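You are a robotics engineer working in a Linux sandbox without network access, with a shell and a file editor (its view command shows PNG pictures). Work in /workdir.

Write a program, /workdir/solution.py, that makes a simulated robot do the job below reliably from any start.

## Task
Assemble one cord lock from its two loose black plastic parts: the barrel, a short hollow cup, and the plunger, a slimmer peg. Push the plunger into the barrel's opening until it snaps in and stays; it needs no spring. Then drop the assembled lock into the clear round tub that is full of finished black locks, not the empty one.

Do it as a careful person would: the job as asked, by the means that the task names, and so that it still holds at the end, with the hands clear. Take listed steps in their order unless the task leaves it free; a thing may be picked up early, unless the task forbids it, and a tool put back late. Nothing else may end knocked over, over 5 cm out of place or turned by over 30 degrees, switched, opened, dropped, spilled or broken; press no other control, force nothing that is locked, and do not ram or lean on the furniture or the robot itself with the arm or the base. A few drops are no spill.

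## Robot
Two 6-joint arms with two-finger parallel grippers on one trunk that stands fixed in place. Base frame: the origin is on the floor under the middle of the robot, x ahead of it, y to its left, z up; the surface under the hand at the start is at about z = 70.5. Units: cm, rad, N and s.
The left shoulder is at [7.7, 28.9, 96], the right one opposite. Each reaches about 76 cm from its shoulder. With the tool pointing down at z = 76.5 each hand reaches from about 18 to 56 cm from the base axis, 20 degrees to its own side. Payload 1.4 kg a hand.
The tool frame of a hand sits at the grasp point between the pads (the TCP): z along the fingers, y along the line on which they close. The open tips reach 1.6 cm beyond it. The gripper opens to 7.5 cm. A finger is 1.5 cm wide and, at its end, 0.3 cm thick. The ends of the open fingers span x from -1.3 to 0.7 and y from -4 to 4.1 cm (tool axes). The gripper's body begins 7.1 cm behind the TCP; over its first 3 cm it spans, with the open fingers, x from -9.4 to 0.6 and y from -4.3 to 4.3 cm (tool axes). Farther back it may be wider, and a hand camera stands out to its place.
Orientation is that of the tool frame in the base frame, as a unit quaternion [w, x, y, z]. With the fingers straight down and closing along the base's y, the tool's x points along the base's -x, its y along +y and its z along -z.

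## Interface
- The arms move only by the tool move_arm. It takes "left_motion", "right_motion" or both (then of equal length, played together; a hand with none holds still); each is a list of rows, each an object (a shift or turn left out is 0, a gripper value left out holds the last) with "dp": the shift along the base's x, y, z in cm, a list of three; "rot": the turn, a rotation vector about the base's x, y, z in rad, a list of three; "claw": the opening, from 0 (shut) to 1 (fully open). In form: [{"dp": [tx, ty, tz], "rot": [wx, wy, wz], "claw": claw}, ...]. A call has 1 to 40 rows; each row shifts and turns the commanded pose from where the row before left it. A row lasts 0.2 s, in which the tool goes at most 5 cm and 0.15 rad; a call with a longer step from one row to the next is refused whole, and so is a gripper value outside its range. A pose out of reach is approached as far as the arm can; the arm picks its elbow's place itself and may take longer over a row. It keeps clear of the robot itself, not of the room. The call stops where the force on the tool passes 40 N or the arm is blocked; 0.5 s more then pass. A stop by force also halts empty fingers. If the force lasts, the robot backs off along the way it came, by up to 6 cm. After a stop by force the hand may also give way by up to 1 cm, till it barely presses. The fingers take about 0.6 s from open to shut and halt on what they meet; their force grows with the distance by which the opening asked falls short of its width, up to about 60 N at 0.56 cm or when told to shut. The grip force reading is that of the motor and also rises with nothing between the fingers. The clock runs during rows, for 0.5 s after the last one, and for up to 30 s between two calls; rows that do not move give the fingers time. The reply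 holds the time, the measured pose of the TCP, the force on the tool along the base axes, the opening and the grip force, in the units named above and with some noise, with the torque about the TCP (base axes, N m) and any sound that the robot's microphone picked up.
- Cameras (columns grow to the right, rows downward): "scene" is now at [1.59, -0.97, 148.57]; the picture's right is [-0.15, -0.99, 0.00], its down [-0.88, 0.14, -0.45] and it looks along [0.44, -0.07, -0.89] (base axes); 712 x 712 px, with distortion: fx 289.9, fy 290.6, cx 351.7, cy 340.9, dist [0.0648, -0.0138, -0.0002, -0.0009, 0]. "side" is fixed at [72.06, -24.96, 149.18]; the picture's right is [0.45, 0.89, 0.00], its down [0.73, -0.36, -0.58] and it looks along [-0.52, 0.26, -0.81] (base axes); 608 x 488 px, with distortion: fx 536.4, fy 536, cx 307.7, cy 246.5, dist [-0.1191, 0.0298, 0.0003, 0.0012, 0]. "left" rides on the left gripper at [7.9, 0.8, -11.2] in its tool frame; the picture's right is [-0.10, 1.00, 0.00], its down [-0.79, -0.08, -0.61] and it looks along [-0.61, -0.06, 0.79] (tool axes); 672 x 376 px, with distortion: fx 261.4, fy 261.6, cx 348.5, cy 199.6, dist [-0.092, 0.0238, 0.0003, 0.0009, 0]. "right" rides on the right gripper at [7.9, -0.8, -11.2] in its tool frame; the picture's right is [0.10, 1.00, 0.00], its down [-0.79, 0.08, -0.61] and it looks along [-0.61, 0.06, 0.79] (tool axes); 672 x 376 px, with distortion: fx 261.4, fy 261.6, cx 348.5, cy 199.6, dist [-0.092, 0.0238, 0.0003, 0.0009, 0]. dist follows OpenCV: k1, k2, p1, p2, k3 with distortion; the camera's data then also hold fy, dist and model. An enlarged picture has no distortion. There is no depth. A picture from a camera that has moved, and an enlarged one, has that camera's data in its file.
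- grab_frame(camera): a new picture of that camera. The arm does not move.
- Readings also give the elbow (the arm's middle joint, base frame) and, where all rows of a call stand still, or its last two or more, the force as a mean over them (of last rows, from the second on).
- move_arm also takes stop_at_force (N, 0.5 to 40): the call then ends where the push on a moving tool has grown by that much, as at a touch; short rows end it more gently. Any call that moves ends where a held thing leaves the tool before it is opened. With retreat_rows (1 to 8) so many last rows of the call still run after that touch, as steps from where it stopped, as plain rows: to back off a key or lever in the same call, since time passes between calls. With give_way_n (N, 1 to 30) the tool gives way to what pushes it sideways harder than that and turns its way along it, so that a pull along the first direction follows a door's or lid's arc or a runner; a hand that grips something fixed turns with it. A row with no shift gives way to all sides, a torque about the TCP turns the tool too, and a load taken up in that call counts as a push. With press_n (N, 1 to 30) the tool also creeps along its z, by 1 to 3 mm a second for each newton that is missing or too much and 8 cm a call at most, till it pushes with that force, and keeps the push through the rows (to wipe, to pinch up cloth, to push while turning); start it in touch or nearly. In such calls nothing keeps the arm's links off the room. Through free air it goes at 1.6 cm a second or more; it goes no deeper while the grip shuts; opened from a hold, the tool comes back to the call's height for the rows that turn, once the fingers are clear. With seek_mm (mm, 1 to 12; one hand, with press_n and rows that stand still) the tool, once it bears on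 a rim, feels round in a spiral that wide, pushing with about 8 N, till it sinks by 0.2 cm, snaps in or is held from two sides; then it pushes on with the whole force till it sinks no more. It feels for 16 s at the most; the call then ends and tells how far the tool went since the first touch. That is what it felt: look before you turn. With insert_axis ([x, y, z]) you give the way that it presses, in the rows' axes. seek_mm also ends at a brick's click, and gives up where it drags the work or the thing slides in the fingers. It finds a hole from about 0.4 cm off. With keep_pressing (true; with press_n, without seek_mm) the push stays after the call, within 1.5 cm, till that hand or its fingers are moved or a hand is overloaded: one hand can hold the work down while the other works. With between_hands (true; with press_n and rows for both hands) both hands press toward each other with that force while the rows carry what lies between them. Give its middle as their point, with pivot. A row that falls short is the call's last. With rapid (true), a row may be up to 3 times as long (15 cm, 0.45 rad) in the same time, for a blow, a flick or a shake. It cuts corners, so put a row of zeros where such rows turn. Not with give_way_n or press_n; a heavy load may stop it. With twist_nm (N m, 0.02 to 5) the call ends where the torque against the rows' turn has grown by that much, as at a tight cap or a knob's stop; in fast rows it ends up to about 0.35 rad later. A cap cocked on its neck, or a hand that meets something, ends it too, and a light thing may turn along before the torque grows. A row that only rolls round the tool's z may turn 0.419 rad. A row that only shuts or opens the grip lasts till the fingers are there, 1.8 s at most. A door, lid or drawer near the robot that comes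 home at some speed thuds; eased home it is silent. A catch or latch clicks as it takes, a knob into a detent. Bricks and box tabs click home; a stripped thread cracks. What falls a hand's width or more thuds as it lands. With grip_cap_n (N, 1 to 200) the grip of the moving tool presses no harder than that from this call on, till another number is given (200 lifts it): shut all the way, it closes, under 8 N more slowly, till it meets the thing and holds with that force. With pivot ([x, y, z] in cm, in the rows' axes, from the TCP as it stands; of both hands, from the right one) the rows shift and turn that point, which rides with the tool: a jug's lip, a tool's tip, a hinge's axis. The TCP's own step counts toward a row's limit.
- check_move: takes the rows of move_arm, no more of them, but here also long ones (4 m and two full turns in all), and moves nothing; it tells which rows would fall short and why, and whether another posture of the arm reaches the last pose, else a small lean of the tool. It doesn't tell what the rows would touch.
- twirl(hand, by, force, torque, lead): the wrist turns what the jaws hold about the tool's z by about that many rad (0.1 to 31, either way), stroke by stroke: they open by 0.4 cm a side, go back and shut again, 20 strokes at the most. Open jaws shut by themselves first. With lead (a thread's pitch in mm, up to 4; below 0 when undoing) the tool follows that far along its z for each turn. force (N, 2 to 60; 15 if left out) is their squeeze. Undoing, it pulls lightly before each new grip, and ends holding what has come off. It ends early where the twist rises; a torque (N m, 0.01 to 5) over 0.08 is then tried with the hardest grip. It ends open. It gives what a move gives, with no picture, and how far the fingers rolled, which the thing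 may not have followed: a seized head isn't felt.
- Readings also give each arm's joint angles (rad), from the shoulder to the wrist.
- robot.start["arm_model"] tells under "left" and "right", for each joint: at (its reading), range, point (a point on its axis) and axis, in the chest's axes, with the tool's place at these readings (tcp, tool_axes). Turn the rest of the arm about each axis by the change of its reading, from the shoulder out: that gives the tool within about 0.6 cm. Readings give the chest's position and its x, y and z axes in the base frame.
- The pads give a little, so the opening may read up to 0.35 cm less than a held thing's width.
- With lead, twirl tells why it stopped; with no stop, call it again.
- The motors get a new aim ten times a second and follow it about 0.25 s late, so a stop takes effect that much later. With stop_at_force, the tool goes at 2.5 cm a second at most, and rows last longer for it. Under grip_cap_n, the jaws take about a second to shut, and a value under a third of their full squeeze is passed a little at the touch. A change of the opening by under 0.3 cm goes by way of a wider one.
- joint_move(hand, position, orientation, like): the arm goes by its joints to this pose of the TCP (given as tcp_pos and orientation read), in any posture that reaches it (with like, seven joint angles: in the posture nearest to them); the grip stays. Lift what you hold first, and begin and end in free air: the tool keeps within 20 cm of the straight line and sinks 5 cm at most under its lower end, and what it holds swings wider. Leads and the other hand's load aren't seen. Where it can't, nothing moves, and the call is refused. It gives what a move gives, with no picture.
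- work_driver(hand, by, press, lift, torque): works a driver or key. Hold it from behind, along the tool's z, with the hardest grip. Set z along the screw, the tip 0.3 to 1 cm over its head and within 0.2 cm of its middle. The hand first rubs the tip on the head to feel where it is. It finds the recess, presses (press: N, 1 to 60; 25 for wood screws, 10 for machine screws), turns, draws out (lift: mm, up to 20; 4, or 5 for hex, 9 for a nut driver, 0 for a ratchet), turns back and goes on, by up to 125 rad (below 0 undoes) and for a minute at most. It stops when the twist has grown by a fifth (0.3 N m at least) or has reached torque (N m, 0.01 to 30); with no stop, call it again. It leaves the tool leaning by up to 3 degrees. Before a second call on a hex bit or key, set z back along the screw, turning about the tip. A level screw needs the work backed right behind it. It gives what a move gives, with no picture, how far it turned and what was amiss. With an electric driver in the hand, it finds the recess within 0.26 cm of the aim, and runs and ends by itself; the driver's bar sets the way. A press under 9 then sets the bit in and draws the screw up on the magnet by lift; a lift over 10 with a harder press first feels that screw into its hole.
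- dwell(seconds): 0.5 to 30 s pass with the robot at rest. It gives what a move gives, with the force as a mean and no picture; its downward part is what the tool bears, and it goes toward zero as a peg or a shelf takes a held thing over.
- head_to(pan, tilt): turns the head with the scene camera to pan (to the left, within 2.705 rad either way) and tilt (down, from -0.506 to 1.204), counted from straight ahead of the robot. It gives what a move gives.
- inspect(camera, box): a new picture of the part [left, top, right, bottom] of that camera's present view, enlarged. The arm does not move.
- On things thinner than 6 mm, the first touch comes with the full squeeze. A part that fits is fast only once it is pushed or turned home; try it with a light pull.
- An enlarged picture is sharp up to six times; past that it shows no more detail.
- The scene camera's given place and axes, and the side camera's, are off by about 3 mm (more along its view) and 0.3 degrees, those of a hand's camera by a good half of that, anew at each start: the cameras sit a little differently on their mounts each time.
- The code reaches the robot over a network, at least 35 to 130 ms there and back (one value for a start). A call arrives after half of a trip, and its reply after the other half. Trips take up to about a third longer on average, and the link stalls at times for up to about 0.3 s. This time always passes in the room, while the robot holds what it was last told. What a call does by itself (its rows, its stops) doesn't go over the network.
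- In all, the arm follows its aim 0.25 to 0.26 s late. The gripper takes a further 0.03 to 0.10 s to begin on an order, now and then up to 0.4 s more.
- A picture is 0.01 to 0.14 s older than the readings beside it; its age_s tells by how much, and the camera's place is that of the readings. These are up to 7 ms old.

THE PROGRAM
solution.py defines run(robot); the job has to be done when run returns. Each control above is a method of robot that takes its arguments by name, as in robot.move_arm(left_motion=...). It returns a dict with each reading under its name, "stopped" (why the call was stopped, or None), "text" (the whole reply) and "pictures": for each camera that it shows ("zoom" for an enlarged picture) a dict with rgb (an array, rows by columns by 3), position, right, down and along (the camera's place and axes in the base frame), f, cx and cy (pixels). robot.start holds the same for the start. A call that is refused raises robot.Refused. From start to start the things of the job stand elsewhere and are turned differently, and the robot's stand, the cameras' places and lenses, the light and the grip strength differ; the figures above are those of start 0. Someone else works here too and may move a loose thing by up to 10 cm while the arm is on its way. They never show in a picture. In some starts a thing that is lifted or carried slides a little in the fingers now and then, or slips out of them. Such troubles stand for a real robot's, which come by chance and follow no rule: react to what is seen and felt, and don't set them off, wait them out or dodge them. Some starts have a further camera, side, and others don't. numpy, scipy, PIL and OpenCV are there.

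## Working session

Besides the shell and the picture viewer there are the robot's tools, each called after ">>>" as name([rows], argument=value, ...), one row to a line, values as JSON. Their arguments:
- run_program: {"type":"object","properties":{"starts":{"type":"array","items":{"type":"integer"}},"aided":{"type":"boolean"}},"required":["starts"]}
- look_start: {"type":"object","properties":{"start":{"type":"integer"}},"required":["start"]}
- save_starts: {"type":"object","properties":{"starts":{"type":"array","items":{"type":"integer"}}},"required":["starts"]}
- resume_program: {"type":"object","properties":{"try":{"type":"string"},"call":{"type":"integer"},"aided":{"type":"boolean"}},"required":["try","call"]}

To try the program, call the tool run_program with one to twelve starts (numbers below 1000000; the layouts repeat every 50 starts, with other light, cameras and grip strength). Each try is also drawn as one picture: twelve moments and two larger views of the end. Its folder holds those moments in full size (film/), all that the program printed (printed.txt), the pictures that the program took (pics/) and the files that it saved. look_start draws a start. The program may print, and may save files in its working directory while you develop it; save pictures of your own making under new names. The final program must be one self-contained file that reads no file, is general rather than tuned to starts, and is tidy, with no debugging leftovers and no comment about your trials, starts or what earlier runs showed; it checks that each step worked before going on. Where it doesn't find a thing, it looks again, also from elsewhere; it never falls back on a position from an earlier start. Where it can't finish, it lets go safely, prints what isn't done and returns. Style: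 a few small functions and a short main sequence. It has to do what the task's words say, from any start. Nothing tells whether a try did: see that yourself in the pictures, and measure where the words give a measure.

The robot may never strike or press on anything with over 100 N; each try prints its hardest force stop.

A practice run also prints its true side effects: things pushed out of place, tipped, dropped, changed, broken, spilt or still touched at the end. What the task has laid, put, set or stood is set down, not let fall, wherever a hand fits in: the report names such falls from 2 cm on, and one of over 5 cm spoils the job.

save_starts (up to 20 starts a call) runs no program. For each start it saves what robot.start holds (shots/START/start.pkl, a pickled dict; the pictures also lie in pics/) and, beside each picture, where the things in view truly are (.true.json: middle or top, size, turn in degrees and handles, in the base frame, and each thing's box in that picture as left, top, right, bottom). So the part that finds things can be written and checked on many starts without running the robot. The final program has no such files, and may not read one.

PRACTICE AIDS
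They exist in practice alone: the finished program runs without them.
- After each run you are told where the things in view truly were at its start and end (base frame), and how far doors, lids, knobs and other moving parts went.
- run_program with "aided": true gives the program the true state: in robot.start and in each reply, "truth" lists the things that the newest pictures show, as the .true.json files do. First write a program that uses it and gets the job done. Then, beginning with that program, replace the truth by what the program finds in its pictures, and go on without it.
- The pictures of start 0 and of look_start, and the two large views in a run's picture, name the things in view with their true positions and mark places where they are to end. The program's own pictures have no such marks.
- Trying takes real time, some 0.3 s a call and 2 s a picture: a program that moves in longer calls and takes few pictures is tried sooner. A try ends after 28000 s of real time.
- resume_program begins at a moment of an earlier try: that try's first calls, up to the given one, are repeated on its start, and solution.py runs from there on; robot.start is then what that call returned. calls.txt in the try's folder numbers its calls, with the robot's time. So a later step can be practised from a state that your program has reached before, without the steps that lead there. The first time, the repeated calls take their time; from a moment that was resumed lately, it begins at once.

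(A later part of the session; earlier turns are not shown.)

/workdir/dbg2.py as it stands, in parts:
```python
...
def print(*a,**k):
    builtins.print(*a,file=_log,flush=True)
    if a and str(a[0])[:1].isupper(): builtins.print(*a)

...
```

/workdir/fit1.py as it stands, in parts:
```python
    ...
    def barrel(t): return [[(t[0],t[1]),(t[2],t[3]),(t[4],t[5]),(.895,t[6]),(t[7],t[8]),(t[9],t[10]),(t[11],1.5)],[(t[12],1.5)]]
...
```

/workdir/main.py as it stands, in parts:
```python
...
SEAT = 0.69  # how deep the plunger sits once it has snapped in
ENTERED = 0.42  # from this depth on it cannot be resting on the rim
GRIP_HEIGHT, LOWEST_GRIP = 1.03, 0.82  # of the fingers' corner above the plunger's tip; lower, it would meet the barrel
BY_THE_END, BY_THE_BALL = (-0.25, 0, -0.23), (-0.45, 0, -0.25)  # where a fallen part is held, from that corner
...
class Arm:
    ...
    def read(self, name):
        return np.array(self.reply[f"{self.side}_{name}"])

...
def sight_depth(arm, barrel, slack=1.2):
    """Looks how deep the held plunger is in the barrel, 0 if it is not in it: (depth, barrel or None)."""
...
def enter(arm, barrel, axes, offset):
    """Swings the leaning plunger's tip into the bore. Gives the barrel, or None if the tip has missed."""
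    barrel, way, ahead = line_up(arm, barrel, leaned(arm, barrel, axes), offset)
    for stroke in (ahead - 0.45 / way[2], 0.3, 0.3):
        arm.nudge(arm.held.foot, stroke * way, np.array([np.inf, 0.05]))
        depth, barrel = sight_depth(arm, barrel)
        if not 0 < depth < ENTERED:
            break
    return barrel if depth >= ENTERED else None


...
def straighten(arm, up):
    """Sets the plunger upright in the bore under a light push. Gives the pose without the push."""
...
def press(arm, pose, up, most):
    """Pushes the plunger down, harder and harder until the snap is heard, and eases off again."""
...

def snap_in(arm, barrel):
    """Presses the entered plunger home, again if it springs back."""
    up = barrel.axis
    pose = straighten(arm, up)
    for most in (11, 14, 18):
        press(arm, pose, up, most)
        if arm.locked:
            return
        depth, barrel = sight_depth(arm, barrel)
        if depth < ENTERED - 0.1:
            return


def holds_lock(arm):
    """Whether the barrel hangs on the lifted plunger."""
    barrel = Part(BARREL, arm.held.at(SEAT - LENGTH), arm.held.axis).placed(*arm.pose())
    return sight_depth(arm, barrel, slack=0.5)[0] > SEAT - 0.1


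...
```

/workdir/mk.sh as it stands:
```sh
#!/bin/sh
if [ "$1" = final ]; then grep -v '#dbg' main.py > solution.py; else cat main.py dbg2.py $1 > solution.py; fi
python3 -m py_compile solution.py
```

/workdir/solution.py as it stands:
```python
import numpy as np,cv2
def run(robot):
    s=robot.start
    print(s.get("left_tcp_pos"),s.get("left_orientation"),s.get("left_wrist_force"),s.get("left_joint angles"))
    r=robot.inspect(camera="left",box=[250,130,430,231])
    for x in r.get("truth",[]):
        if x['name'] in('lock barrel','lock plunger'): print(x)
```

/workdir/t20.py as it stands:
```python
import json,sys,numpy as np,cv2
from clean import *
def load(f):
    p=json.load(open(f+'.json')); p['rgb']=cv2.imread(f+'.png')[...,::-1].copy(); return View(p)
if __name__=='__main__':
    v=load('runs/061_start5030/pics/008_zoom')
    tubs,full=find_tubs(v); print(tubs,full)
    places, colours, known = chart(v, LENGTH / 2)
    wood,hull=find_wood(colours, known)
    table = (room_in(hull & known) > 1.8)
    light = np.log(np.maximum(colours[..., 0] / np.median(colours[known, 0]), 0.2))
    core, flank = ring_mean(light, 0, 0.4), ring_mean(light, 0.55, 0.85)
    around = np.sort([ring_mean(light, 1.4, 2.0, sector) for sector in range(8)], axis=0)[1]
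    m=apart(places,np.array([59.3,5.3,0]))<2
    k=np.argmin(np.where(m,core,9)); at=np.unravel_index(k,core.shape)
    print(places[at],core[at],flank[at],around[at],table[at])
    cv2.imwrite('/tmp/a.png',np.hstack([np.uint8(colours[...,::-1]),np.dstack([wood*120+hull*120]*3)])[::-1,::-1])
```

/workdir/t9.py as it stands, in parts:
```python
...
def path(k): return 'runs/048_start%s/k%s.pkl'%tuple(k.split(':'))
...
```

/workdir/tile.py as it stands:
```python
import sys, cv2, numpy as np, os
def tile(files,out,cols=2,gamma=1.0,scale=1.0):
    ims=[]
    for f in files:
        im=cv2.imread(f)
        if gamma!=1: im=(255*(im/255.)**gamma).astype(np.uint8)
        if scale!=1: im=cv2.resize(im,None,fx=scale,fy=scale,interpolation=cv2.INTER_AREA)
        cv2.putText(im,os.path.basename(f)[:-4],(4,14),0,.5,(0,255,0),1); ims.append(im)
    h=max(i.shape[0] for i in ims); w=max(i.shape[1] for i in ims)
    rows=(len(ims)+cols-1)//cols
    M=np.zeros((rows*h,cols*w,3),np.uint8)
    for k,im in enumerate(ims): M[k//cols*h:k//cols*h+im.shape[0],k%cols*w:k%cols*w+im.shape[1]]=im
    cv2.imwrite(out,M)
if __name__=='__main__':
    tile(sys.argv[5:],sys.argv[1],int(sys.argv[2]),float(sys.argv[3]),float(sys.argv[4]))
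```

```bash
cd /workdir && python3 - <<'E'
import glob,re
rows=[]
for f in sorted(glob.glob('runs/0[45-6]*_start*/log.txt')):
    L=open(f).read().splitlines()
    seq=[];cur=None
    for l in L:
        if l.startswith('lean'):
            if cur: seq.append(cur)
            cur=['L%.2f'%float(l.split()[1])]
        elif cur is not None:
            if l.startswith('depth'):
                p=l.split(); cur.append('%s(%s)'%(p[1][:4],p[3][:5]))
            elif l.startswith('pressed'): cur.append('P%s%s'%(l.split()[1],'+' if 'True' in l else '-'))
            elif l.startswith('MISS'): cur.append('MISS')
            elif l.startswith('heard'): cur.append('snap')
    if cur: seq.append(cur)
    print(f.split('/')[1], ' | '.join(' '.join(s) for s in seq))
E
```

```text
040_start136 
041_start136 
042_start136 
043_start136 
044_start136 
045_start136 
046_start136 
047_start133 L0.30 0.67(-0.20) | L0.30 0.66(-0.18) | L0.30 0.67(-0.18) | L0.30 0.64(-0.15) | L0.30 0.69(-0.32) 0.74(-0.03) snap P4+ 0.69(-0.01)
047_start136 L0.30 0.57(-0.17) | L0.30 0.61(-0.17) | L0.30 0.64(-0.15) | L0.30 0.23(-0.53)
047_start138 L0.27 0.62(-0.25) | L0.27 0.64(-0.23) | L0.27 0.65(-0.22) | L0.27 0.61(-0.31) | L0.27 0.66(-0.37) snap 0.71(-0.09) P3+ 0.71(-0.14)
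047_start20 L0.30 0.68(-0.31) | L0.30 0.69(-0.39) | L0.30 0.40(-0.26) 0.57(-0.29) | L0.30 0.70(-0.41) | L0.30 0.70(-0.46) 0.64(-0.28) snap P4+ 0.69(-0.01)
047_start29 L0.30 0.65(-0.41) | L0.30 0.61(-0.31) | L0.30 0.62(-0.35) | L0.30 0.63(-0.31) | L0.30 0.69(-0.41) 0.62(-0.35) snap P5+ 0.69(-0.12)
047_start31 L0.30 0.26(-0.28) 0.56(-0.44) | L0.30 0.69(-0.41) | L0.30 0.70(-0.43) | L0.30 0.37(-0.36) 0.62(-0.22) | L0.30 0.61(-0.21) snap 0.73(-0.10) P3+ 0.70(-0.07)
048_start133 L0.30 0.68(-0.25)
048_start136 L0.30 0.09(-0.37) 0.40(-0.81) MISS | L0.30
048_start138 L0.28 0.64(-0.21) 0.60(-0.10) snap P6+ 0.69(-0.04)
048_start20 L0.30 0.65(-0.25) 0.61(-0.33) snap P5+ 0.71(-0.23)
048_start22 L0.30 0.35(-0.56) 0.96(-0.75) 2.69(-1.93) MISS
048_start29 L0.30 MISS | L0.30 | L0.30 0.53(-0.09) 0.60(-0.02) snap P7+ 0.69(0.036)
048_start31 L0.30 0.36(-0.23) 0.66(-0.26) 0.60(-0.03) snap P6+ 0.70(-0.02)
048_start9 L0.30 0.03(-0.23) 0.47(-0.32) 0.60(-0.14) snap P6+ 0.71(-0.11)
049_start1001 L0.13 0.58(-0.31) 0.62(-0.23) snap P5+ 0.71(-0.21)
049_start1010 L0.30 0.52(-0.16) 0.57(-0.17) P11- 0.49(-0.09) P14- 0.57(-0.15) P18- MISS | L0.30 0.59(-0.12) 0.57(-0.06) P11- 0.45(0.020) P14- 0.46(0.004) P18- MISS | L0.30 0.30(-0.14) 0.67(-0.21) 0.56(-0.19) P11- 0.30(-0.20) MISS | L0.30 0.64(-0.19) 0.60(-0.35) P11- 0.57(-0.28) P14- 0.56(-0.27) P18- MISS | L0.30 0.68(-0.29) 0.59(-0.34) P11- 0.40(-0.20) MISS | L0.30 0.39(-0.28) 0.60(-0.15) 0.60(-0.32) P11- 0.50(-0.26) P14- 0.49(-0.27) P18- MISS | L0.30 0.56(-0.28) 0.61(-0.15) snap P7+ 0.70(-0.06)
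049_start1011 L0.30 0.65(-0.16) snap 0.69(0.010) P3+ 0.69(0.017)
049_start1016 L0.29 0.65(-0.23) 0.60(-0.02) snap P5+ 0.69(-0.03)
049_start1019 L0.30 0.68(-0.24) snap 0.71(-0.11) P3+ 0.69(-0.01)
049_start1022 L0.30 0.31(-0.02) 0.45(-0.04) 0.56(-0.04) snap P7+ 0.69(-0.01)
049_start1027 L0.28 0.64(-0.19) 0.61(-0.09) snap P5+ 0.70(-0.01)
049_start1032 L0.30 0.55(0.008) 0.60(-0.02) snap P6+ 0.68(0.057)
049_start1035 L0.30 0.27(-0.17) 0.54(-0.21) 0.61(-0.19) snap P7+ 0.69(0.018)
049_start1037 L0.23 0.59(-0.09) 0.59(-0.02) snap P5+ 0.69(-0.00)
050_start1019 L0.30 0.70(-0.45) snap 0.70(-0.06) P3+ 0.69(-0.00)
051_start1019 
052_start1019 
053_start2004 L0.30 0.67(-0.17) snap 0.71(-0.17) P3+ 0.69(0.032)
053_start2009 
053_start2012 L0.30 0.63(-0.23) 0.63(-0.14) snap P5+ 0.69(0.072)
053_start2017 L0.30 0.68(-0.43) snap 0.73(-0.25) P3+ 0.72(-0.23)
053_start2019 L0.30 0.66(-0.16) snap 0.70(0.032) P3+ 0.69(0.038)
053_start2021 L0.30 0.79(-0.97) MISS | L0.30 | L0.30 MISS | L0.30 0.54(-0.25) snap 0.71(-0.08) P3+ 0.71(-0.11) 0.71(-0.11)
054_start3000 L0.30 0.68(-0.29) snap 0.71(-0.14) P3+ 0.71(-0.11)
054_start3002 L0.30 0.50(-0.33) 0.65(-0.37) snap P6+ 0.73(-0.30)
054_start3003 L0.15 0.56(0.025) 0.58(0.064) snap P4+ 0.69(-0.04)
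054_start3005 L0.30 0.72(-0.57) 0.64(-0.34) snap P4+ 0.71(-0.09)
054_start3006 L0.19 0.63(-0.32) snap 0.72(-0.25) P3+ 0.72(-0.24)
054_start3007 L0.29 0.66(-0.27) snap 0.71(-0.12) P3+ 0.70(-0.08)
054_start3008 L0.24 0.38(-0.03) 0.48(-0.09) 0.58(-0.09) snap P6+ 0.69(-0.07)
054_start3009 L0.30 0.17(-0.61) 0.33(-0.59) 0.58(-0.52) 0.62(-0.21) snap P5+ 0.70(-0.11)
054_start3010 L0.30 0.61(-0.22) 0.60(-0.18) snap P5+ 0.70(-0.10)
054_start3013 L0.30 0.71(-0.53) 0.63(-0.31) snap P5+ 0.70(-0.09)
054_start3014 L0.26 0.65(-0.46) 0.64(-0.43) snap P5+ 0.71(-0.29)
054_start3019 L0.30 0.67(-0.32) snap 0.72(-0.16) P3+ 0.70(-0.03)
055_start4015 L0.30 0.60(-0.39) 0.56(-0.24) snap P6+ 0.72(-0.27)
055_start4018 L0.30 0.65(-0.28) 0.61(-0.06) snap P5+ 0.70(-0.00)
055_start4023 L0.25 0.27(-0.77) 0.32(-0.85) MISS | L0.26 | L0.30 0.70(-0.44) snap 0.71(-0.09) P3+ 0.70(-0.06)
055_start4024 L0.19 0.51(0.067) 0.60(0.147) snap P4+ 0.72(-0.07)
055_start4026 L0.30 0.33(-0.30) 0.61(-0.46) 0.63(-0.32) snap P6+ 0.72(-0.23)
055_start4028 L0.30 0.67(-0.33) snap 0.70(0.015) P3+ 0.70(-0.02)
055_start4030 L0.30 0.97(-1.43) MISS | L0.30 | L0.30 0.27(-0.22) 0.54(-0.25) 0.62(-0.19) snap P7+ 0.69(0.023)
055_start4033 L0.30 0.67(-0.21) snap 0.71(-0.14) P3+ 0.69(0.002)
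055_start4034 L0.30 0.58(-0.26) 0.39(-0.18) MISS | L0.30 0.63(-0.34) 0.61(-0.26) snap P7+ 0.70(-0.19)
055_start4036 
056_start4036 L0.30 0.68(-0.20) 0.80(0.009) snap P4+ 0.68(0.090)
056_start5000 L0.30 0.35(-0.04) 0.52(-0.13) snap 0.69(0.004) P3+ 0.69(0.009)
056_start5001 L0.12 0.12(-0.41) 0.16(-0.66) 0.22(-0.52) MISS | L0.12 0.58(-0.14) snap 0.71(-0.16) P3+ 0.71(-0.23)
056_start5002 L0.27 0.67(-0.42) snap 0.73(-0.31) P3+ 0.72(-0.30)
056_start5003 L0.13 0.58(-0.19) 0.61(-0.15) snap P4+ 0.72(-0.30)
056_start5004 L0.30 0.70(-0.45) snap 0.71(-0.11) P3+ 0.70(-0.08)
056_start5005 L0.30 0.71(-0.50) 0.65(-0.36) snap P4+ 0.72(-0.25)
056_start5006 L0.13 0.25(-0.14) 0.43(-0.08) 0.60(-0.10) snap P5+ 0.70(-0.17)
056_start5007 L0.30 0.50(-0.14) 0.62(-0.18) snap P6+ 0.69(-0.00)
056_start5008 L0.21 0.57(-0.04) 0.58(-0.03) snap P5+ 0.68(0.004)
056_start5009 L0.30 0.61(-0.28) snap 0.70(-0.01) P3+ 0.70(-0.09)
056_start555504 L0.30 0.41(-0.26) 0.60(-0.23) snap 0.72(-0.25) P3+ 0.71(-0.15)
059_start5001 
060_start5001 L0.11 0.60(-0.25) snap 0.71(-0.22) P3+ 0.71(-0.20)
060_start5010 L0.30 0.63(-0.22) 0.60(-0.13) snap P6+ 0.69(0.017)
060_start5011 L0.30 0.67(-0.19) snap 0.70(-0.02) P3+ 0.69(0.002)
060_start5012 L0.30 0.63(-0.34) snap 0.70(-0.02) P3+ 0.69(0.009)
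060_start5013 L0.30 0.68(-0.49) 0.65(-0.36) snap P5+ 0.73(-0.25)
060_start5014 L0.30 0.60(-0.41) 0.63(-0.23) snap P5+ 0.70(-0.02)
060_start5015 L0.30 0.70(-0.48) 0.62(-0.35) snap P5+ 0.70(-0.16)
060_start5016 L0.29 0.66(-0.39) 0.63(-0.23) snap P5+ 0.71(-0.18)
060_start5017 L0.30 0.55(-0.31) 0.64(-0.26) snap P7+ 0.69(0.014)
060_start5018 L0.30 0.58(-0.22) 0.61(-0.15) snap P6+ 0.69(0.031)
060_start5019 L0.30 0.66(-0.29) snap 0.70(-0.01) P3+ 0.69(0.008)
060_start5020 L0.30 0.65(-0.49) 0.63(-0.35) snap P4+ 0.72(-0.32)
061_start5021 L0.30 0.70(-0.50) snap 0.72(-0.20) P3+ 0.72(-0.18)
061_start5022 L0.30 0.53(-0.24) 0.58(-0.15) snap P7+ 0.71(-0.06)
061_start5023 L0.26 0.30(-0.15) 0.54(-0.20) 0.63(-0.28) snap P7+ 0.71(-0.16)
061_start5024 L0.23 0.62(-0.23) snap 0.71(-0.18) P3+ 0.71(-0.13)
061_start5025 L0.30 0.65(-0.39) MISS | L0.29 0.31(-0.33) 0.56(-0.31) 0.61(-0.21) snap P7+ 0.72(-0.28)
061_start5026 L0.30 0.67(-0.22) 0.60(-0.06) snap P4+ 0.69(0.011)
061_start5027 L0.28 0.64(-0.27) 0.62(-0.20) snap P6+ 0.71(-0.15)
061_start5028 L0.30 0.47(-0.16) 0.62(-0.28) snap P6+ 0.70(-0.00)
061_start5029 L0.30 0.64(-0.25) 0.60(-0.23) snap P4+ 0.69(-0.06)
061_start5030 L0.30 0.70(-0.48) 0.66(-0.38) snap P5+ 0.71(-0.13)
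061_start5031 L0.30 0.67(-0.52) 0.62(-0.23) snap P6+ 0.70(-0.04)
061_start5032 L0.30 0.36(-0.07) 0.51(-0.06) 0.53(-0.12) snap P8+ 0.69(0.012)
062_start6001 L0.11 0.40(-0.05) 0.58(-0.07) snap P4+ 0.70(-0.07)
062_start6014 L0.30 0.59(-0.28) snap P6+ 0.70(-0.00)
062_start6020 L0.30 0.67(-0.21) snap P4+ 0.69(0.003)
062_start6025 L0.29 0.05(0.201) 0.12(0.048) 0.64(-0.24) snap P6+ 0.70(-0.06)
062_start6051 L0.09 0.06(-0.29) 0.42(-0.21) snap P3+ 0.73(-0.33)
062_start6064 L0.30 0.57(-0.03) snap P5+ 0.68(0.107)
062_start6070 L0.30 0.58(-0.33) snap P7+ 0.69(0.010)
062_start6075 L0.30 0.63(-0.27) snap P6+ 0.72(-0.22)
062_start6125 L0.29 0.65(-0.36) snap P5+ 0.72(-0.27)
062_start6175 L0.30 0.47(-0.29) snap P7+ 0.72(-0.24)
065_start143 L0.30 0.61(-0.37) snap P7+ 0.71(-0.16)
065_start146 L0.30 0.45(-0.27) snap P7+ 0.69(-0.05)
065_start193 L0.30 0.51(-0.14) snap P7+ 0.68(0.050)
065_start243 L0.30 0.68(-0.19) snap P5+ 0.69(-0.00)
065_start43 L0.30 0.46(-0.13) snap P8+ 0.70(-0.11)
065_start91 L0.30 0.66(-0.33) snap P5+ 0.70(-0.09)
065_start93 L0.30 0.55(-0.03) snap P6+ 0.69(0.093)
065_start96 L0.30 0.47(-0.34) P11- MISS | L0.30
```

```bash
cd /workdir && cp main.py main_v8.py && python3 - <<'E'
s=open('main.py').read()
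s=s.replace('''ENTERED = 0.42  # from this depth on it cannot be resting on the rim
''','''ENTERED, WELL_IN = 0.42, 0.55  # depths from which on it cannot be resting on the rim, and cannot climb out
''')
s=s.replace('''        if not 0 < depth < ENTERED:
            break''','''        if not 0 < depth < WELL_IN:
            break''')
old=s[s.index('def snap_in'):s.index('def holds_lock')]
new='''def snap_in(arm, barrel):
    """Presses the entered plunger home, again if it springs back, but not if it is seen to have left the bore."""
    pose = straighten(arm, barrel.axis)
    for most in (11, 14, 18):
        depth, seen = sight_depth(arm, barrel)
        if seen and depth < ENTERED - 0.1:
            return
        press(arm, pose, barrel.axis, most)
        if arm.locked or not seen:
            return


'''
s=s.replace(old,new)
open('main.py','w').write(s)
E
./mk.sh; sed -n 80,200p runs/065_start96/log.txt | cut -c1-170; cd runs/065_start96; python3 ../../tile.py /workdir/v/a.png 2 1 1 d026_m.jpg d030_m.jpg d032_m.jpg d034_s.jpg d051_s.jpg d050_m.jpg; ls | head -100
```

```text
 m41 1.00 plunger [41.63 28.32 74.  ] [-2.1 -1.  57.2] score 1.169 
 held [1.4  0.16 2.39] [-0.53 -0.01 -0.85] width 0.94 h 0.98
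 m42 1.00 plunger [41.64 28.32 74.  ] [-1.6 -1.  57.3] score 1.170 
 held [1.4  0.16 2.4 ] [-0.54 -0.01 -0.84] width 0.94 h 0.98
 m43 0.83 barrel [48.67 33.77 71.17] [50.3  3.1 27.3] score 0.997 margin 0.007
Set down 0.5676507719497907 [42.9  34.65 71.5 ] [ 0.55  0.01 -0.84]
touch [77.61 77.62 77.52 77.24 76.93 76.72 76.59 76.3  76.02 75.89 75.6  75.45 75.2  74.99 74.76 74.49 74.26 73.99 73.64 73.44 73.32 73.26 73.26 73.22 73.23] [42.84 34.45
spot [48.45 33.   71.25] core -1.60 flank -1.20 around -0.13
spot [43.8  34.05 71.25] core -1.48 flank -0.73 around -0.09
 m45 1.00 barrel [49.06 34.11 71.17] [ 21.4 -45.5  27.5] score 1.017 margin 0.012
 m46 0.96 barrel [48.65 34.09 70.69] [ 19.4 -46.4  27.5] score 1.087 
 m47 0.86 barrel [48.59 33.99 70.76] [ 19.  -46.7  27.1] score 1.040 
grip miss [-0.18 -0.23 -1.47] calls 191
 m48 0.89 barrel [48.51 33.98 70.77] [ 19.5 -46.7  26.9] score 0.959 
grip miss [-0.2  -0.11  0.07] calls 196
 m49 0.85 barrel [48.55 33.95 70.83] [ 19.3 -46.8  26.9] score 0.968 
grip miss [ 0.23 -0.04  0.04] calls 203
 m50 0.90 barrel [48.53 33.96 70.86] [ 19.4 -46.7  27. ] score 0.970 
grip miss [ 0.05 -0.07  0.05] calls 209
Set down -0.66 [39.75 24.3  71.5 ] [-0.33 -0.5  -0.8 ]
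touch [76.95 76.72 76.55 76.26 75.92 75.75 75.55 75.26 75.05 74.74 74.54 74.22 74.03 73.73 73.53 73.25 73.05 72.8  72.71 72.68 72.61 72.57 72.5  72.48 72.48] [40.82 25.6 
Trying again: the barrel has fallen over.
spot [40.65 25.95 71.25] core -1.56 flank -1.20 around -0.09
spot [43.65 33.75 71.25] core -1.48 flank -0.72 around -0.08
 m52 1.00 plunger [44.5  34.45 70.58] [-0.8 -1.2 57.3] score 1.127 margin 0.154
 m53 0.93 plunger [44.32 34.4  70.42] [-0.9 -1.9 57.3] score 1.075 
 m54 0.84 plunger [44.07 34.42 70.55] [-2.2 -1.4 57.2] score 1.046 
grip miss [-0.07 -0.07 -0.85] calls 249
 m55 0.83 plunger [44.27 34.36 70.64] [-2.8 -0.9 57.2] score 1.045 
grip miss [ 0.03 -0.08 -0.  ] calls 254
 m56 1.00 plunger [43.47 34.36 73.75] [-1.1 -0.7 57.3] score 1.166 
 held [1.67 0.14 2.36] [-0.55 -0.   -0.83] width 0.94 h 1.09
 m57 1.00 plunger [43.47 34.36 73.75] [-0.9 -0.8 57.3] score 1.165 
 held [1.67 0.14 2.36] [-0.56  0.   -0.83] width 0.94 h 1.09
 m58 1.00 barrel [41.7  26.88 71.04] [ -2.4 -50.3  27.3] score 0.992 margin 0.010
Set down 0.5909025270887951 [48.9  28.35 71.5 ] [ 0.55  0.13 -0.82]
touch [78.08 77.79 77.57 77.33 77.16 76.92 76.76 76.56 76.29 76.03 75.74 75.6  75.3  75.05 74.8  74.55 74.26 74.04 73.8  73.56 73.5  73.48 73.46 73.43] [48.85 28.12 71.79
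spot [40.65 25.95 71.25] core -1.54 flank -1.20 around -0.09
spot [49.2  27.9  71.25] core -1.47 flank -0.64 around -0.05
 m60 1.00 barrel [41.56 26.85 71.09] [ -2.  -50.2  27.6] score 1.003 margin 0.025
 m61 0.57 barrel [41.26 26.75 70.62] [-17.4 -46.1  29.2] score 0.566 
Trying again: the part has gone from under the fingers.
spot [40.65 25.95 71.25] core -1.56 flank -1.21 around -0.09
spot [49.35 28.05 71.25] core -1.46 flank -0.71 around -0.06
 m62 1.00 plunger [50.04 28.26 70.7 ] [-0.8 -0.2 57.3] score 1.116 margin 0.127
 m63 0.95 plunger [49.92 28.55 70.5 ] [-0.9 -0.9 57.3] score 1.061 
 m64 0.80 plunger [49.67 28.45 70.63] [-2.  -1.8 57.2] score 1.064 
grip miss [-0.29 -0.07 -1.4 ] calls 296
 m65 0.84 plunger [49.65 28.44 70.63] [-2.4 -1.5 57.2] score 1.090 
grip miss [-0.07 -0.09 -0.06] calls 301
 m66 1.00 plunger [48.91 28.61 73.83] [ 0.1 -2.9 57.2] score 1.162 
 held [1.56 0.21 2.4 ] [-0.55 -0.04 -0.84] width 0.94 h 1.07
 m67 1.00 plunger [48.91 28.6  73.81] [ 0.5 -2.7 57.2] score 1.163 
 held [1.57 0.21 2.4 ] [-0.55 -0.04 -0.83] width 0.94 h 1.07
 m68 1.00 barrel [40.52 26.08 71.42] [50.3 -1.9 27.4] score 1.045 margin 0.016
Set down 0.5881164717382594 [44.55 33.6  71.5 ] [ 0.57 -0.   -0.82]
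touch [77.91 77.75 77.51 77.38 77.14 76.86 76.74 76.44 76.27 76.06 75.74 75.47 75.25 74.99 74.74 74.51 74.2  74.01 73.7  73.54 73.38 73.38 73.36 73.37] [44.45 33.42 71.79
spot [40.65 25.95 71.25] core -1.54 flank -1.21 around -0.09
spot [45.15 33.15 71.25] core -1.47 flank -0.74 around -0.08
 m70 1.00 barrel [40.52 26.04 71.32] [50.2 -0.2 27.6] score 1.041 margin 0.010
 m71 1.00 barrel [40.89 26.33 71.14] [49.9 -3.6 27.9] score 1.039 
 m72 0.63 barrel [41.06 26.29 71.14] [49.2 -2.5 29.3] score 0.973 
grip miss [ 0.73 -0.08 -0.71] calls 339
 m73 0.60 barrel [41.4  26.24 71.12] [48.5 -0.4 30.4] score 0.990 
grip miss [ 0.48 -0.02 -0.02] calls 343
 m74 0.53 barrel [41.53 26.25 71.12] [48.   0.7 31.2] score 0.530 
Trying again: the part has gone from under the fingers.
spot [40.65 25.95 71.25] core -1.55 flank -1.21 around -0.09
spot [45.15 33.15 71.25] core -1.49 flank -0.76 around -0.07
 m75 1.00 plunger [45.72 33.64 70.72] [-0.6 -1.  57.3] score 1.134 margin 0.148
 m76 0.94 plunger [45.68 33.72 70.43] [-0.8 -1.5 57.3] score 1.075 
 m77 0.80 plunger [45.43 33.66 70.59] [-2.3 -1.1 57.2] score 1.037 
grip miss [-0.35 -0.03 -1.23] calls 355
 m78 0.79 plunger [45.36 33.69 70.54] [-2.4 -1.  57.2] score 1.084 
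grip miss [-0.05 -0.04 -0.08] calls 361
 m79 1.00 plunger [44.87 33.65 73.93] [-0.7 -1.4 57.3] score 1.166 
 held [1.46 0.16 2.38] [-0.53 -0.01 -0.85] width 0.94 h 1.00
 m80 1.00 plunger [44.88 33.65 73.92] [-0.4 -1.3 57.3] score 1.164 
 held [1.46 0.15 2.4 ] [-0.53 -0.01 -0.85] width 0.94 h 1.01
 m81 1.00 barrel [40.93 26.47 71.15] [ 46.  -20.2  27.5] score 1.020 margin 0.004
Set down 0.5640873711323686 [39.  33.  71.5] [ 0.54  0.01 -0.84]
touch [77.94 77.84 77.6  77.28 77.12 76.95 76.76 76.45 76.24 76.   75.8  75.47 75.25 75.01 74.67 74.5  74.22 73.94 73.72 73.44 73.3  73.28 73.28 73.27] [38.95 32.79 71.79
spot [40.65 25.95 71.25] core -1.53 flank -1.21 around -0.09
spot [39.6  32.55 71.25] core -1.46 flank -0.75 around -0.09
 m83 1.00 barrel [40.91 26.23 71.09] [50.  -4.7 27.5] score 1.029 margin 0.023
 m84 1.00 barrel [41.28 26.34 70.94] [49.5 -7.6 27.8] score 1.032 
 m85 0.58 barrel [41.56 26.29 70.99] [48.5 -9.3 29. ] score 0.960 
grip miss [ 0.54 -0.13 -1.14] calls 399
 m86 0.56 barrel [41.51 26.2  71.12] [48.3 -6.4 30.1] score 0.559 
Trying again: the part has gone from under the fingers.
spot [40.65 25.95 71.25] core -1.53 flank -1.21 around -0.10
spot [39.6  32.55 71.25] core -1.48 flank -0.75 around -0.09
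 m87 1.00 plunger [40.24 33.18 70.77] [-0.7 -0.8 57.3] score 1.130 margin 0.149
 m88 0.95 plunger [40.14 33.29 70.42] [-0.8 -1.3 57.3] score 1.077 
 m89 0.81 plunger [39.92 33.27 70.61] [-2.2 -1.4 57.2] score 1.033 
grip miss [-0.37 -0.01 -1.04] calls 410
 m90 0.74 plunger [39.88 33.14 70.56] [-2.5 -1.3 57.2] score 1.076 
grip miss [-0.12 -0.02 -0.09] calls 416
 m91 1.00 plunger [39.23 33.17 74.01] [-1.3 -1.1 57.3] score 1.166 
 held [1.62 0.16 2.41] [-0.53 -0.   -0.85] width 0.92 h 1.10
 m92 1.00 plunger [39.22 33.17 74.01] [-1.  -1.2 57.3] score 1.167 
 held [1.63 0.16 2.4 ] [-0.53 -0.01 -0.85] width 0.92 h 1.10
 m93 1.00 barrel [40.94 26.47 71.18] [ 45.7 -21.   27.4] score 1.019 margin 0.004
Set down 0.5615491539176758 [48.9 31.8 71.5] [ 0.54  0.01 -0.84]
touch [78.25 78.05 77.84 77.65 77.4  77.19 76.96 76.65 76.53 76.27 75.93 75.71 75.43 75.21 74.91 74.61 74.38 74.14 73.83 73.68 73.43 73.41 73.4  73.42 73.4 ] [48.85 31.6 
spot [40.65 25.95 71.25] core -1.55 flank -1.22 around -0.09
spot [49.5  31.5  71.25] core -1.50 flank -0.73 around -0.07
 m95 1.00 barrel [40.97 26.22 71.06] [50.  -4.3 27.6] score 1.029 margin 0.019
 m96 1.00 barrel [41.26 26.24 70.96] [49.3 -8.1 28. ] score 1.032 
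 m97 0.57 barrel [41.59 26.16 71.01] [48.8 -8.7 28.7] score 0.571 
Trying again: the part has gone from under the fingers.
spot [40.65 25.95 71.25] core -1.54 flank -1.22 around -0.09
spot [49.35 31.35 71.25] core -1.48 flank -0.71 around -0.06
 m98 1.00 plunger [50.1  31.9  70.76] [-0.8 -0.9 57.3] score 1.140 margin 0.137
 m99 0.94 plunger [50.06 32.08 70.45] [-0.9 -1.4 57.3] score 1.076 
 m100 0.77 plunger [49.78 32.03 70.62] [-2.5 -1.1 57.2] score 1.041 
grip miss [-0.46 -0.03 -1.49] calls 461
 m101 0.85 plunger [49.74 31.97 70.61] [-2.6 -1.3 57.2] score 1.102 
grip miss [-0.1  -0.05 -0.11] calls 466
 m102 0.82 plunger [49.73 31.94 70.62] [-2.6 -1.2 57.2] score 1.098 
grip miss [ 0.07 -0.06  0.08] calls 469
calls.txt
d001_m.jpg
d002_m.jpg
d003_m.jpg
d004_m.jpg
d005_m.jpg
d006_m.jpg
d007_m.jpg
d008_m.jpg
d009_m.jpg
d010_m.jpg
d011_m.jpg
d012_m.jpg
d013_m.jpg
d014_m.jpg
d015_m.jpg
d016_d.jpg
d017_m.jpg
d018_m.jpg
d019_m.jpg
d020_m.jpg
d021_m.jpg
d022_m.jpg
d023_m.jpg
d024_m.jpg
d025_m.jpg
d026_m.jpg
d027_s.jpg
d028_m.jpg
d029_m.jpg
d030_m.jpg
d031_m.jpg
d032_m.jpg
d033_m.jpg
d034_s.jpg
d035_m.jpg
d036_m.jpg
d037_m.jpg
d038_m.jpg
d039_m.jpg
d040_m.jpg
d041_m.jpg
d042_m.jpg
d043_m.jpg
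d044_s.jpg
d045_m.jpg
d046_m.jpg
d047_m.jpg
d048_m.jpg
d049_m.jpg
d050_m.jpg
d051_s.jpg
d052_m.jpg
d053_m.jpg
d054_m.jpg
d055_m.jpg
d056_m.jpg
d057_m.jpg
d058_m.jpg
d059_s.jpg
d060_m.jpg
d061_m.jpg
d062_m.jpg
d063_m.jpg
d064_m.jpg
d065_m.jpg
d066_m.jpg
d067_m.jpg
d068_m.jpg
d069_s.jpg
d070_m.jpg
d071_m.jpg
d072_m.jpg
d073_m.jpg
d074_m.jpg
d075_m.jpg
d076_m.jpg
d077_m.jpg
d078_m.jpg
d079_m.jpg
d080_m.jpg
d081_m.jpg
d082_s.jpg
d083_m.jpg
d084_m.jpg
d085_m.jpg
d086_m.jpg
d087_m.jpg
d088_m.jpg
d089_m.jpg
d090_m.jpg
d091_m.jpg
d092_m.jpg
d093_m.jpg
d094_s.jpg
d095_m.jpg
d096_m.jpg
d097_m.jpg
d098_m.jpg
d099_m.jpg
```

View /workdir/v/a.png

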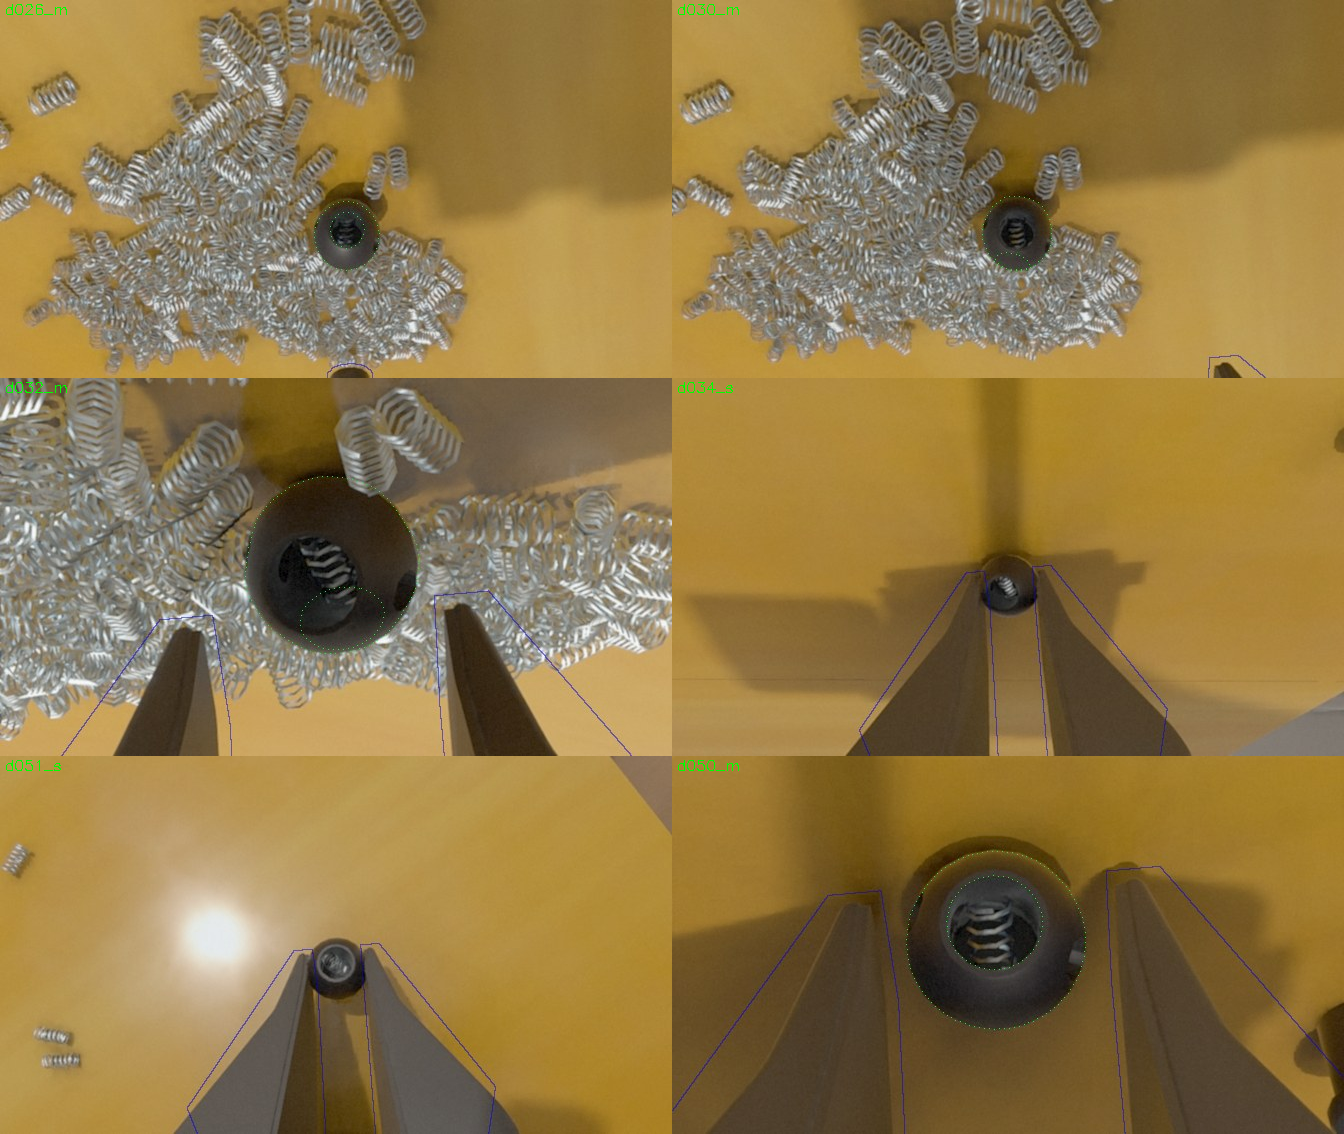

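```bash
cd /workdir && cat t24.py; echo ----; cat t23.py; echo ----; cat e_f.py; ls runs/*/k*.pkl | wc -l; grep -l "fallen over" runs/*/log.txt
```

```text
import glob,json,numpy as np,os,collections
from t20 import *
sh=np.array([7.7,28.9,96]); seen=set(); C=collections.Counter()
for d in sorted(glob.glob('runs/0[56]*_start*'))[::-1]:
    s=d.split('start')[1]
    z=[f[:-5] for f in sorted(glob.glob(d+'/pics/*zoom.json')) if json.load(open(f))['position'][2]>140]
    if s in seen or len(z)<2 or 'Done' not in open(d+'/printed.txt').read() or '057'<=d[5:8]<='059': continue
    seen.add(s); n=[]
    for f in (z[0],z[-1]):
        v=load(f); tubs,full=find_tubs(v); w,sl=find_spots(v,tubs,sh); n+=[len(w),len(sl),len(full)]
    C[tuple(n)]+=1
    if n!=[1,1,1,0,0,1]: print(d,n)
print(C)
----
exec(open('t22.py').read().split("r.n=46")[0])
r.start['left_gripper_width']=2.47
part=Part(PLUNGER,np.array([59.71,-1.31,71.13]),unit([-.07,.04,1]))
ims=[]
for r.n in (55,64):
    v=arm.look(part.foot,5.5); p=show(v,[part],1.2)
    im=(255*(v.rgb[...,::-1]/255.)**.6).astype(np.uint8).copy(); im=cv2.resize(im,None,fx=3,fy=3)
    inside = cv2.erode(v.silhouette(p), np.ones((5, 5)))|v.hidden
    for pr in p.shape.solids:
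        pts,n=outline(v,p.points(pr)); uv=v.project(pts); seen=map_coordinates(inside, uv.T[::-1], order=0, cval=1) == 0
        miss,st=edges(v,uv,n,2.7)
        for (x,y),m,s in zip(uv[seen],miss[seen],st[seen]): cv2.circle(im,(int(x*3+1),int(y*3+1)),2,(0,0,255) if s<.3 else (255,0,0) if abs(m)>1.6 else (0,255,0),-1)
        print(np.percentile(st[seen],[5,25,50,75]))
    ims.append(im[200:950,700:1350])
cv2.imwrite('/tmp/a.png',np.hstack(ims))
import re
S=[]
for f in glob.glob('runs/0[56]*/log.txt'):
    L=open(f).read().split('\n'); v=[float(L[i-1].split()[1]) for i,l in enumerate(L) if l.startswith('grip miss') and 'plunger' in L[i-1]]
    if v: S.append(min(v))
print(len(S),np.sort(S)[:20])
----
import json,fcntl
with open('/workdir/todo.json','r+') as _f:
    fcntl.flock(_f,fcntl.LOCK_EX); _t=json.load(_f); FAULT=[_t.pop(0)]; _f.seek(0); _f.truncate(); json.dump(_t,_f)
print('FAULT',FAULT)
def once(name):
    if FAULT and FAULT[0].split(':')[0]==name:
        f=FAULT.pop(); return float(f.split(':')[1]) if ':' in f else 1
def slip(arm):
    arm.robot.move_arm(left_motion=[{'claw':.4},{'dp':[0,0,0]},{'dp':[0,0,0]}]); arm.robot.move_arm(left_motion=[{'claw':0}]+[{'dp':[0,0,0]}]*4)
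_enter=enter
def enter(arm,barrel,axes,offset):
    o=once('topple')
    r=_enter(arm,barrel,axes,-o if o else offset)
    if once('inbore'): slip(arm)
    return r
_assemble=assemble
def assemble(arm,scene):
    h=once('plunger')
    if h: arm.rise(h-3.5); slip(arm)
    t=once('tumble')
    if t: arm.move((arm.aim[0]+2*UP,turn(t*arm.aim[1][:,1])@arm.aim[1])); slip(arm)
    t=once('tumbleside')
    if t: arm.move((arm.aim[0]+2*UP,arm.aim[1]@turn([0,0,t]))); slip(arm)
    _assemble(arm,scene)
    h=once('lock')
    if h: arm.rise(h-4); slip(arm)
388
runs/048_start29/log.txt
runs/053_start2021/log.txt
runs/055_start4023/log.txt
runs/055_start4026/log.txt
runs/055_start4030/log.txt
runs/055_start4033/log.txt
runs/065_start96/log.txt
```

```bash
cd /workdir && cat t20.py; echo ---; cat t21.py; for r in 048_start29 053_start2021 055_start4023 055_start4026 055_start4030 055_start4033 065_start96; do echo $r $(tail -1 runs/$r/printed.txt | cut -c1-60) ; grep -E "^ m[0-9]+ .* barrel" runs/$r/log.txt | awk '{print}' | python3 -c "
import sys,re,os
for l in sys.stdin:
    n=int(l.split()[0][1:]); a=re.findall(r'\[([^\]]*)\]',l)[1].split()
    if float(a[2])<45 and 'margin' in l and os.path.exists('runs/$r/k%03d.pkl'%n): print('   ',l.strip())
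"; done
```

```text
import json,sys,numpy as np,cv2
from clean import *
def load(f):
    p=json.load(open(f+'.json')); p['rgb']=cv2.imread(f+'.png')[...,::-1].copy(); return View(p)
if __name__=='__main__':
    v=load('runs/061_start5030/pics/008_zoom')
    tubs,full=find_tubs(v); print(tubs,full)
    places, colours, known = chart(v, LENGTH / 2)
    wood,hull=find_wood(colours, known)
    table = (room_in(hull & known) > 1.8)
    light = np.log(np.maximum(colours[..., 0] / np.median(colours[known, 0]), 0.2))
    core, flank = ring_mean(light, 0, 0.4), ring_mean(light, 0.55, 0.85)
    around = np.sort([ring_mean(light, 1.4, 2.0, sector) for sector in range(8)], axis=0)[1]
    m=apart(places,np.array([59.3,5.3,0]))<2
    k=np.argmin(np.where(m,core,9)); at=np.unravel_index(k,core.shape)
    print(places[at],core[at],flank[at],around[at],table[at])
    cv2.imwrite('/tmp/a.png',np.hstack([np.uint8(colours[...,::-1]),np.dstack([wood*120+hull*120]*3)])[::-1,::-1])
---
import glob,json,numpy as np,os
from t20 import *
sh=np.array([7.7,28.9,96]); rows=[]; seen=set()
for d in sorted(glob.glob('runs/0[4-6]*_start*'))[::-1]:
    s=d.split('start')[1]
    if s in seen: continue
    z=[f[:-5] for f in sorted(glob.glob(d+'/pics/*zoom.json')) if json.load(open(f))['position'][2]>140]
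    if len(z)<2 or not os.path.exists(d+'/log.txt') or 'FAULT' in open(d+'/log.txt').read(): continue
    seen.add(s)
    for tag,f in (('first',z[0]),('last',z[-1])):
        v=load(f); tubs,full=find_tubs(v)
        places, colours, known = chart(v, LENGTH / 2)
        table = (room_in(find_wood(colours, known)[1] & known) > 1.8) & (apart(places, sh) < 76)
        light = np.log(np.maximum(colours[..., 0] / np.median(colours[known, 0]), 0.2))
        core, flank = ring_mean(light, 0, 0.4), ring_mean(light, 0.55, 0.85)
        around = np.sort([ring_mean(light, 1.4, 2.0, sector) for sector in range(8)], axis=0)[1]
        sc=(around - (2 * core + flank) / 3) * table
        for at in peaks(sc, 0.2, 1.5 / CELL):
            dt=min([apart(places[at], tub) for tub in tubs]+[99])
            if dt>TUB_RADIUS and core[at]<-.7:
                p=places[at]; pl=min(np.hypot(p[0]-x,p[1]-y) for x in (54.3,59.3,64.3) for y in (-5,0,5))<1.2
                wide=flank[at] - core[at] < 0.3 * (around[at] - core[at])
                rows.append((s,tag,p[0],p[1],core[at],flank[at],around[at],sc[at],dt,pl,wide))
import pickle; pickle.dump(rows,open('t21.pkl','wb')); print(len(seen))
P=[r for r in rows if r[1]=='first' and r[9] and not r[10]]
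print('plunger',len(P),'core',np.sort([r[4] for r in P])[-8:].round(2),'score',np.sort([r[7] for r in P])[:8].round(2))
F=[r for r in rows if r[1]=='last']
for r in sorted(F,key=lambda r:r[4])[:22]: print(r[0],np.round(r[2:9],2),r[10])
print(len(F))
048_start29 Done: the lock is in the tub of finished locks.
053_start2021 Not done: the lock is not known to be in the tub.
    m31 0.95 barrel [37.29  9.96 71.28] [-37.5  33.1  28. ] score 1.023 margin 0.078
    m33 0.94 barrel [37.34  9.88 71.12] [-36.8  32.8  29.2] score 1.025 margin 0.066
055_start4023 Done: the lock is in the tub of finished locks.
    m44 0.91 barrel [52.55  7.56 70.63] [-51.7  24.    5.6] score 1.030 margin 0.058
    m46 0.88 barrel [52.55  7.48 70.72] [-51.6  24.2   5.9] score 1.022 margin 0.048
055_start4026 Done: the lock is in the tub of finished locks.
055_start4030 Done: the lock is in the tub of finished locks.
    m23 1.00 barrel [47.94  2.88 70.75] [-40.5  29.3  28. ] score 1.085 margin 0.079
    m25 1.00 barrel [47.81  3.02 70.85] [-41.   28.9  27.7] score 1.083 margin 0.072
055_start4033 Done: the lock is in the tub of finished locks.
065_start96 Not done: no lock is assembled.
    m26 0.91 barrel [62.96 14.14 70.76] [-47.4  16.1  27.9] score 1.036 margin 0.035
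    m30 1.00 barrel [60.96 14.94 71.41] [ 42.1 -27.4  27.6] score 1.015 margin 0.004
    m43 0.83 barrel [48.67 33.77 71.17] [50.3  3.1 27.3] score 0.997 margin 0.007
    m45 1.00 barrel [49.06 34.11 71.17] [ 21.4 -45.5  27.5] score 1.017 margin 0.012
    m58 1.00 barrel [41.7  26.88 71.04] [ -2.4 -50.3  27.3] score 0.992 margin 0.010
    m60 1.00 barrel [41.56 26.85 71.09] [ -2.  -50.2  27.6] score 1.003 margin 0.025
    m68 1.00 barrel [40.52 26.08 71.42] [50.3 -1.9 27.4] score 1.045 margin 0.016
    m70 1.00 barrel [40.52 26.04 71.32] [50.2 -0.2 27.6] score 1.041 margin 0.010
    m81 1.00 barrel [40.93 26.47 71.15] [ 46.  -20.2  27.5] score 1.020 margin 0.004
    m83 1.00 barrel [40.91 26.23 71.09] [50.  -4.7 27.5] score 1.029 margin 0.023
    m93 1.00 barrel [40.94 26.47 71.18] [ 45.7 -21.   27.4] score 1.019 margin 0.004
    m95 1.00 barrel [40.97 26.22 71.06] [50.  -4.3 27.6] score 1.029 margin 0.019
    m105 1.00 barrel [40.89 26.23 71.16] [50.3 -3.7 27.3] score 1.022 margin 0.016
    m107 1.00 barrel [40.9  26.22 71.12] [50.1 -4.1 27.5] score 1.028 margin 0.021
    m117 1.00 barrel [41.67 26.87 71.06] [ -1.7 -50.5  27.1] score 0.995 margin 0.013
    m119 1.00 barrel [41.57 26.85 71.09] [ -2.3 -50.2  27.5] score 1.002 margin 0.020
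    m127 1.00 barrel [40.57 26.1  71.37] [50.3 -2.6 27.3] score 1.043 margin 0.012
    m129 1.00 barrel [40.49 26.11 71.35] [50.2 -1.6 27.6] score 1.036 margin 0.009
    m141 1.00 barrel [40.92 26.22 71.12] [50.2 -3.7 27.3] score 1.025 margin 0.020
    m143 1.00 barrel [40.95 26.25 71.06] [50.  -4.5 27.6] score 1.027 margin 0.023
    m154 1.00 barrel [40.9  26.46 71.2 ] [ 45.6 -21.2  27.4] score 1.020 margin 0.005
    m156 1.00 barrel [40.91 26.2  71.09] [50.1 -3.6 27.5] score 1.028 margin 0.023
    m166 1.00 barrel [40.89 26.22 71.18] [50.3 -2.3 27.3] score 1.024 margin 0.020
    m168 1.00 barrel [40.91 26.23 71.11] [50.1 -3.5 27.5] score 1.031 margin 0.026
    m178 1.00 barrel [41.68 26.86 71.07] [ -1.5 -50.4  27.1] score 0.993 margin 0.011
    m180 1.00 barrel [41.67 26.86 71.05] [ -2.4 -50.3  27.4] score 0.998 margin 0.017
    m188 1.00 barrel [40.57 26.09 71.41] [50.3 -1.9 27.3] score 1.048 margin 0.015
    m190 1.00 barrel [40.53 26.04 71.32] [50.2 -1.  27.6] score 1.038 margin 0.007
```

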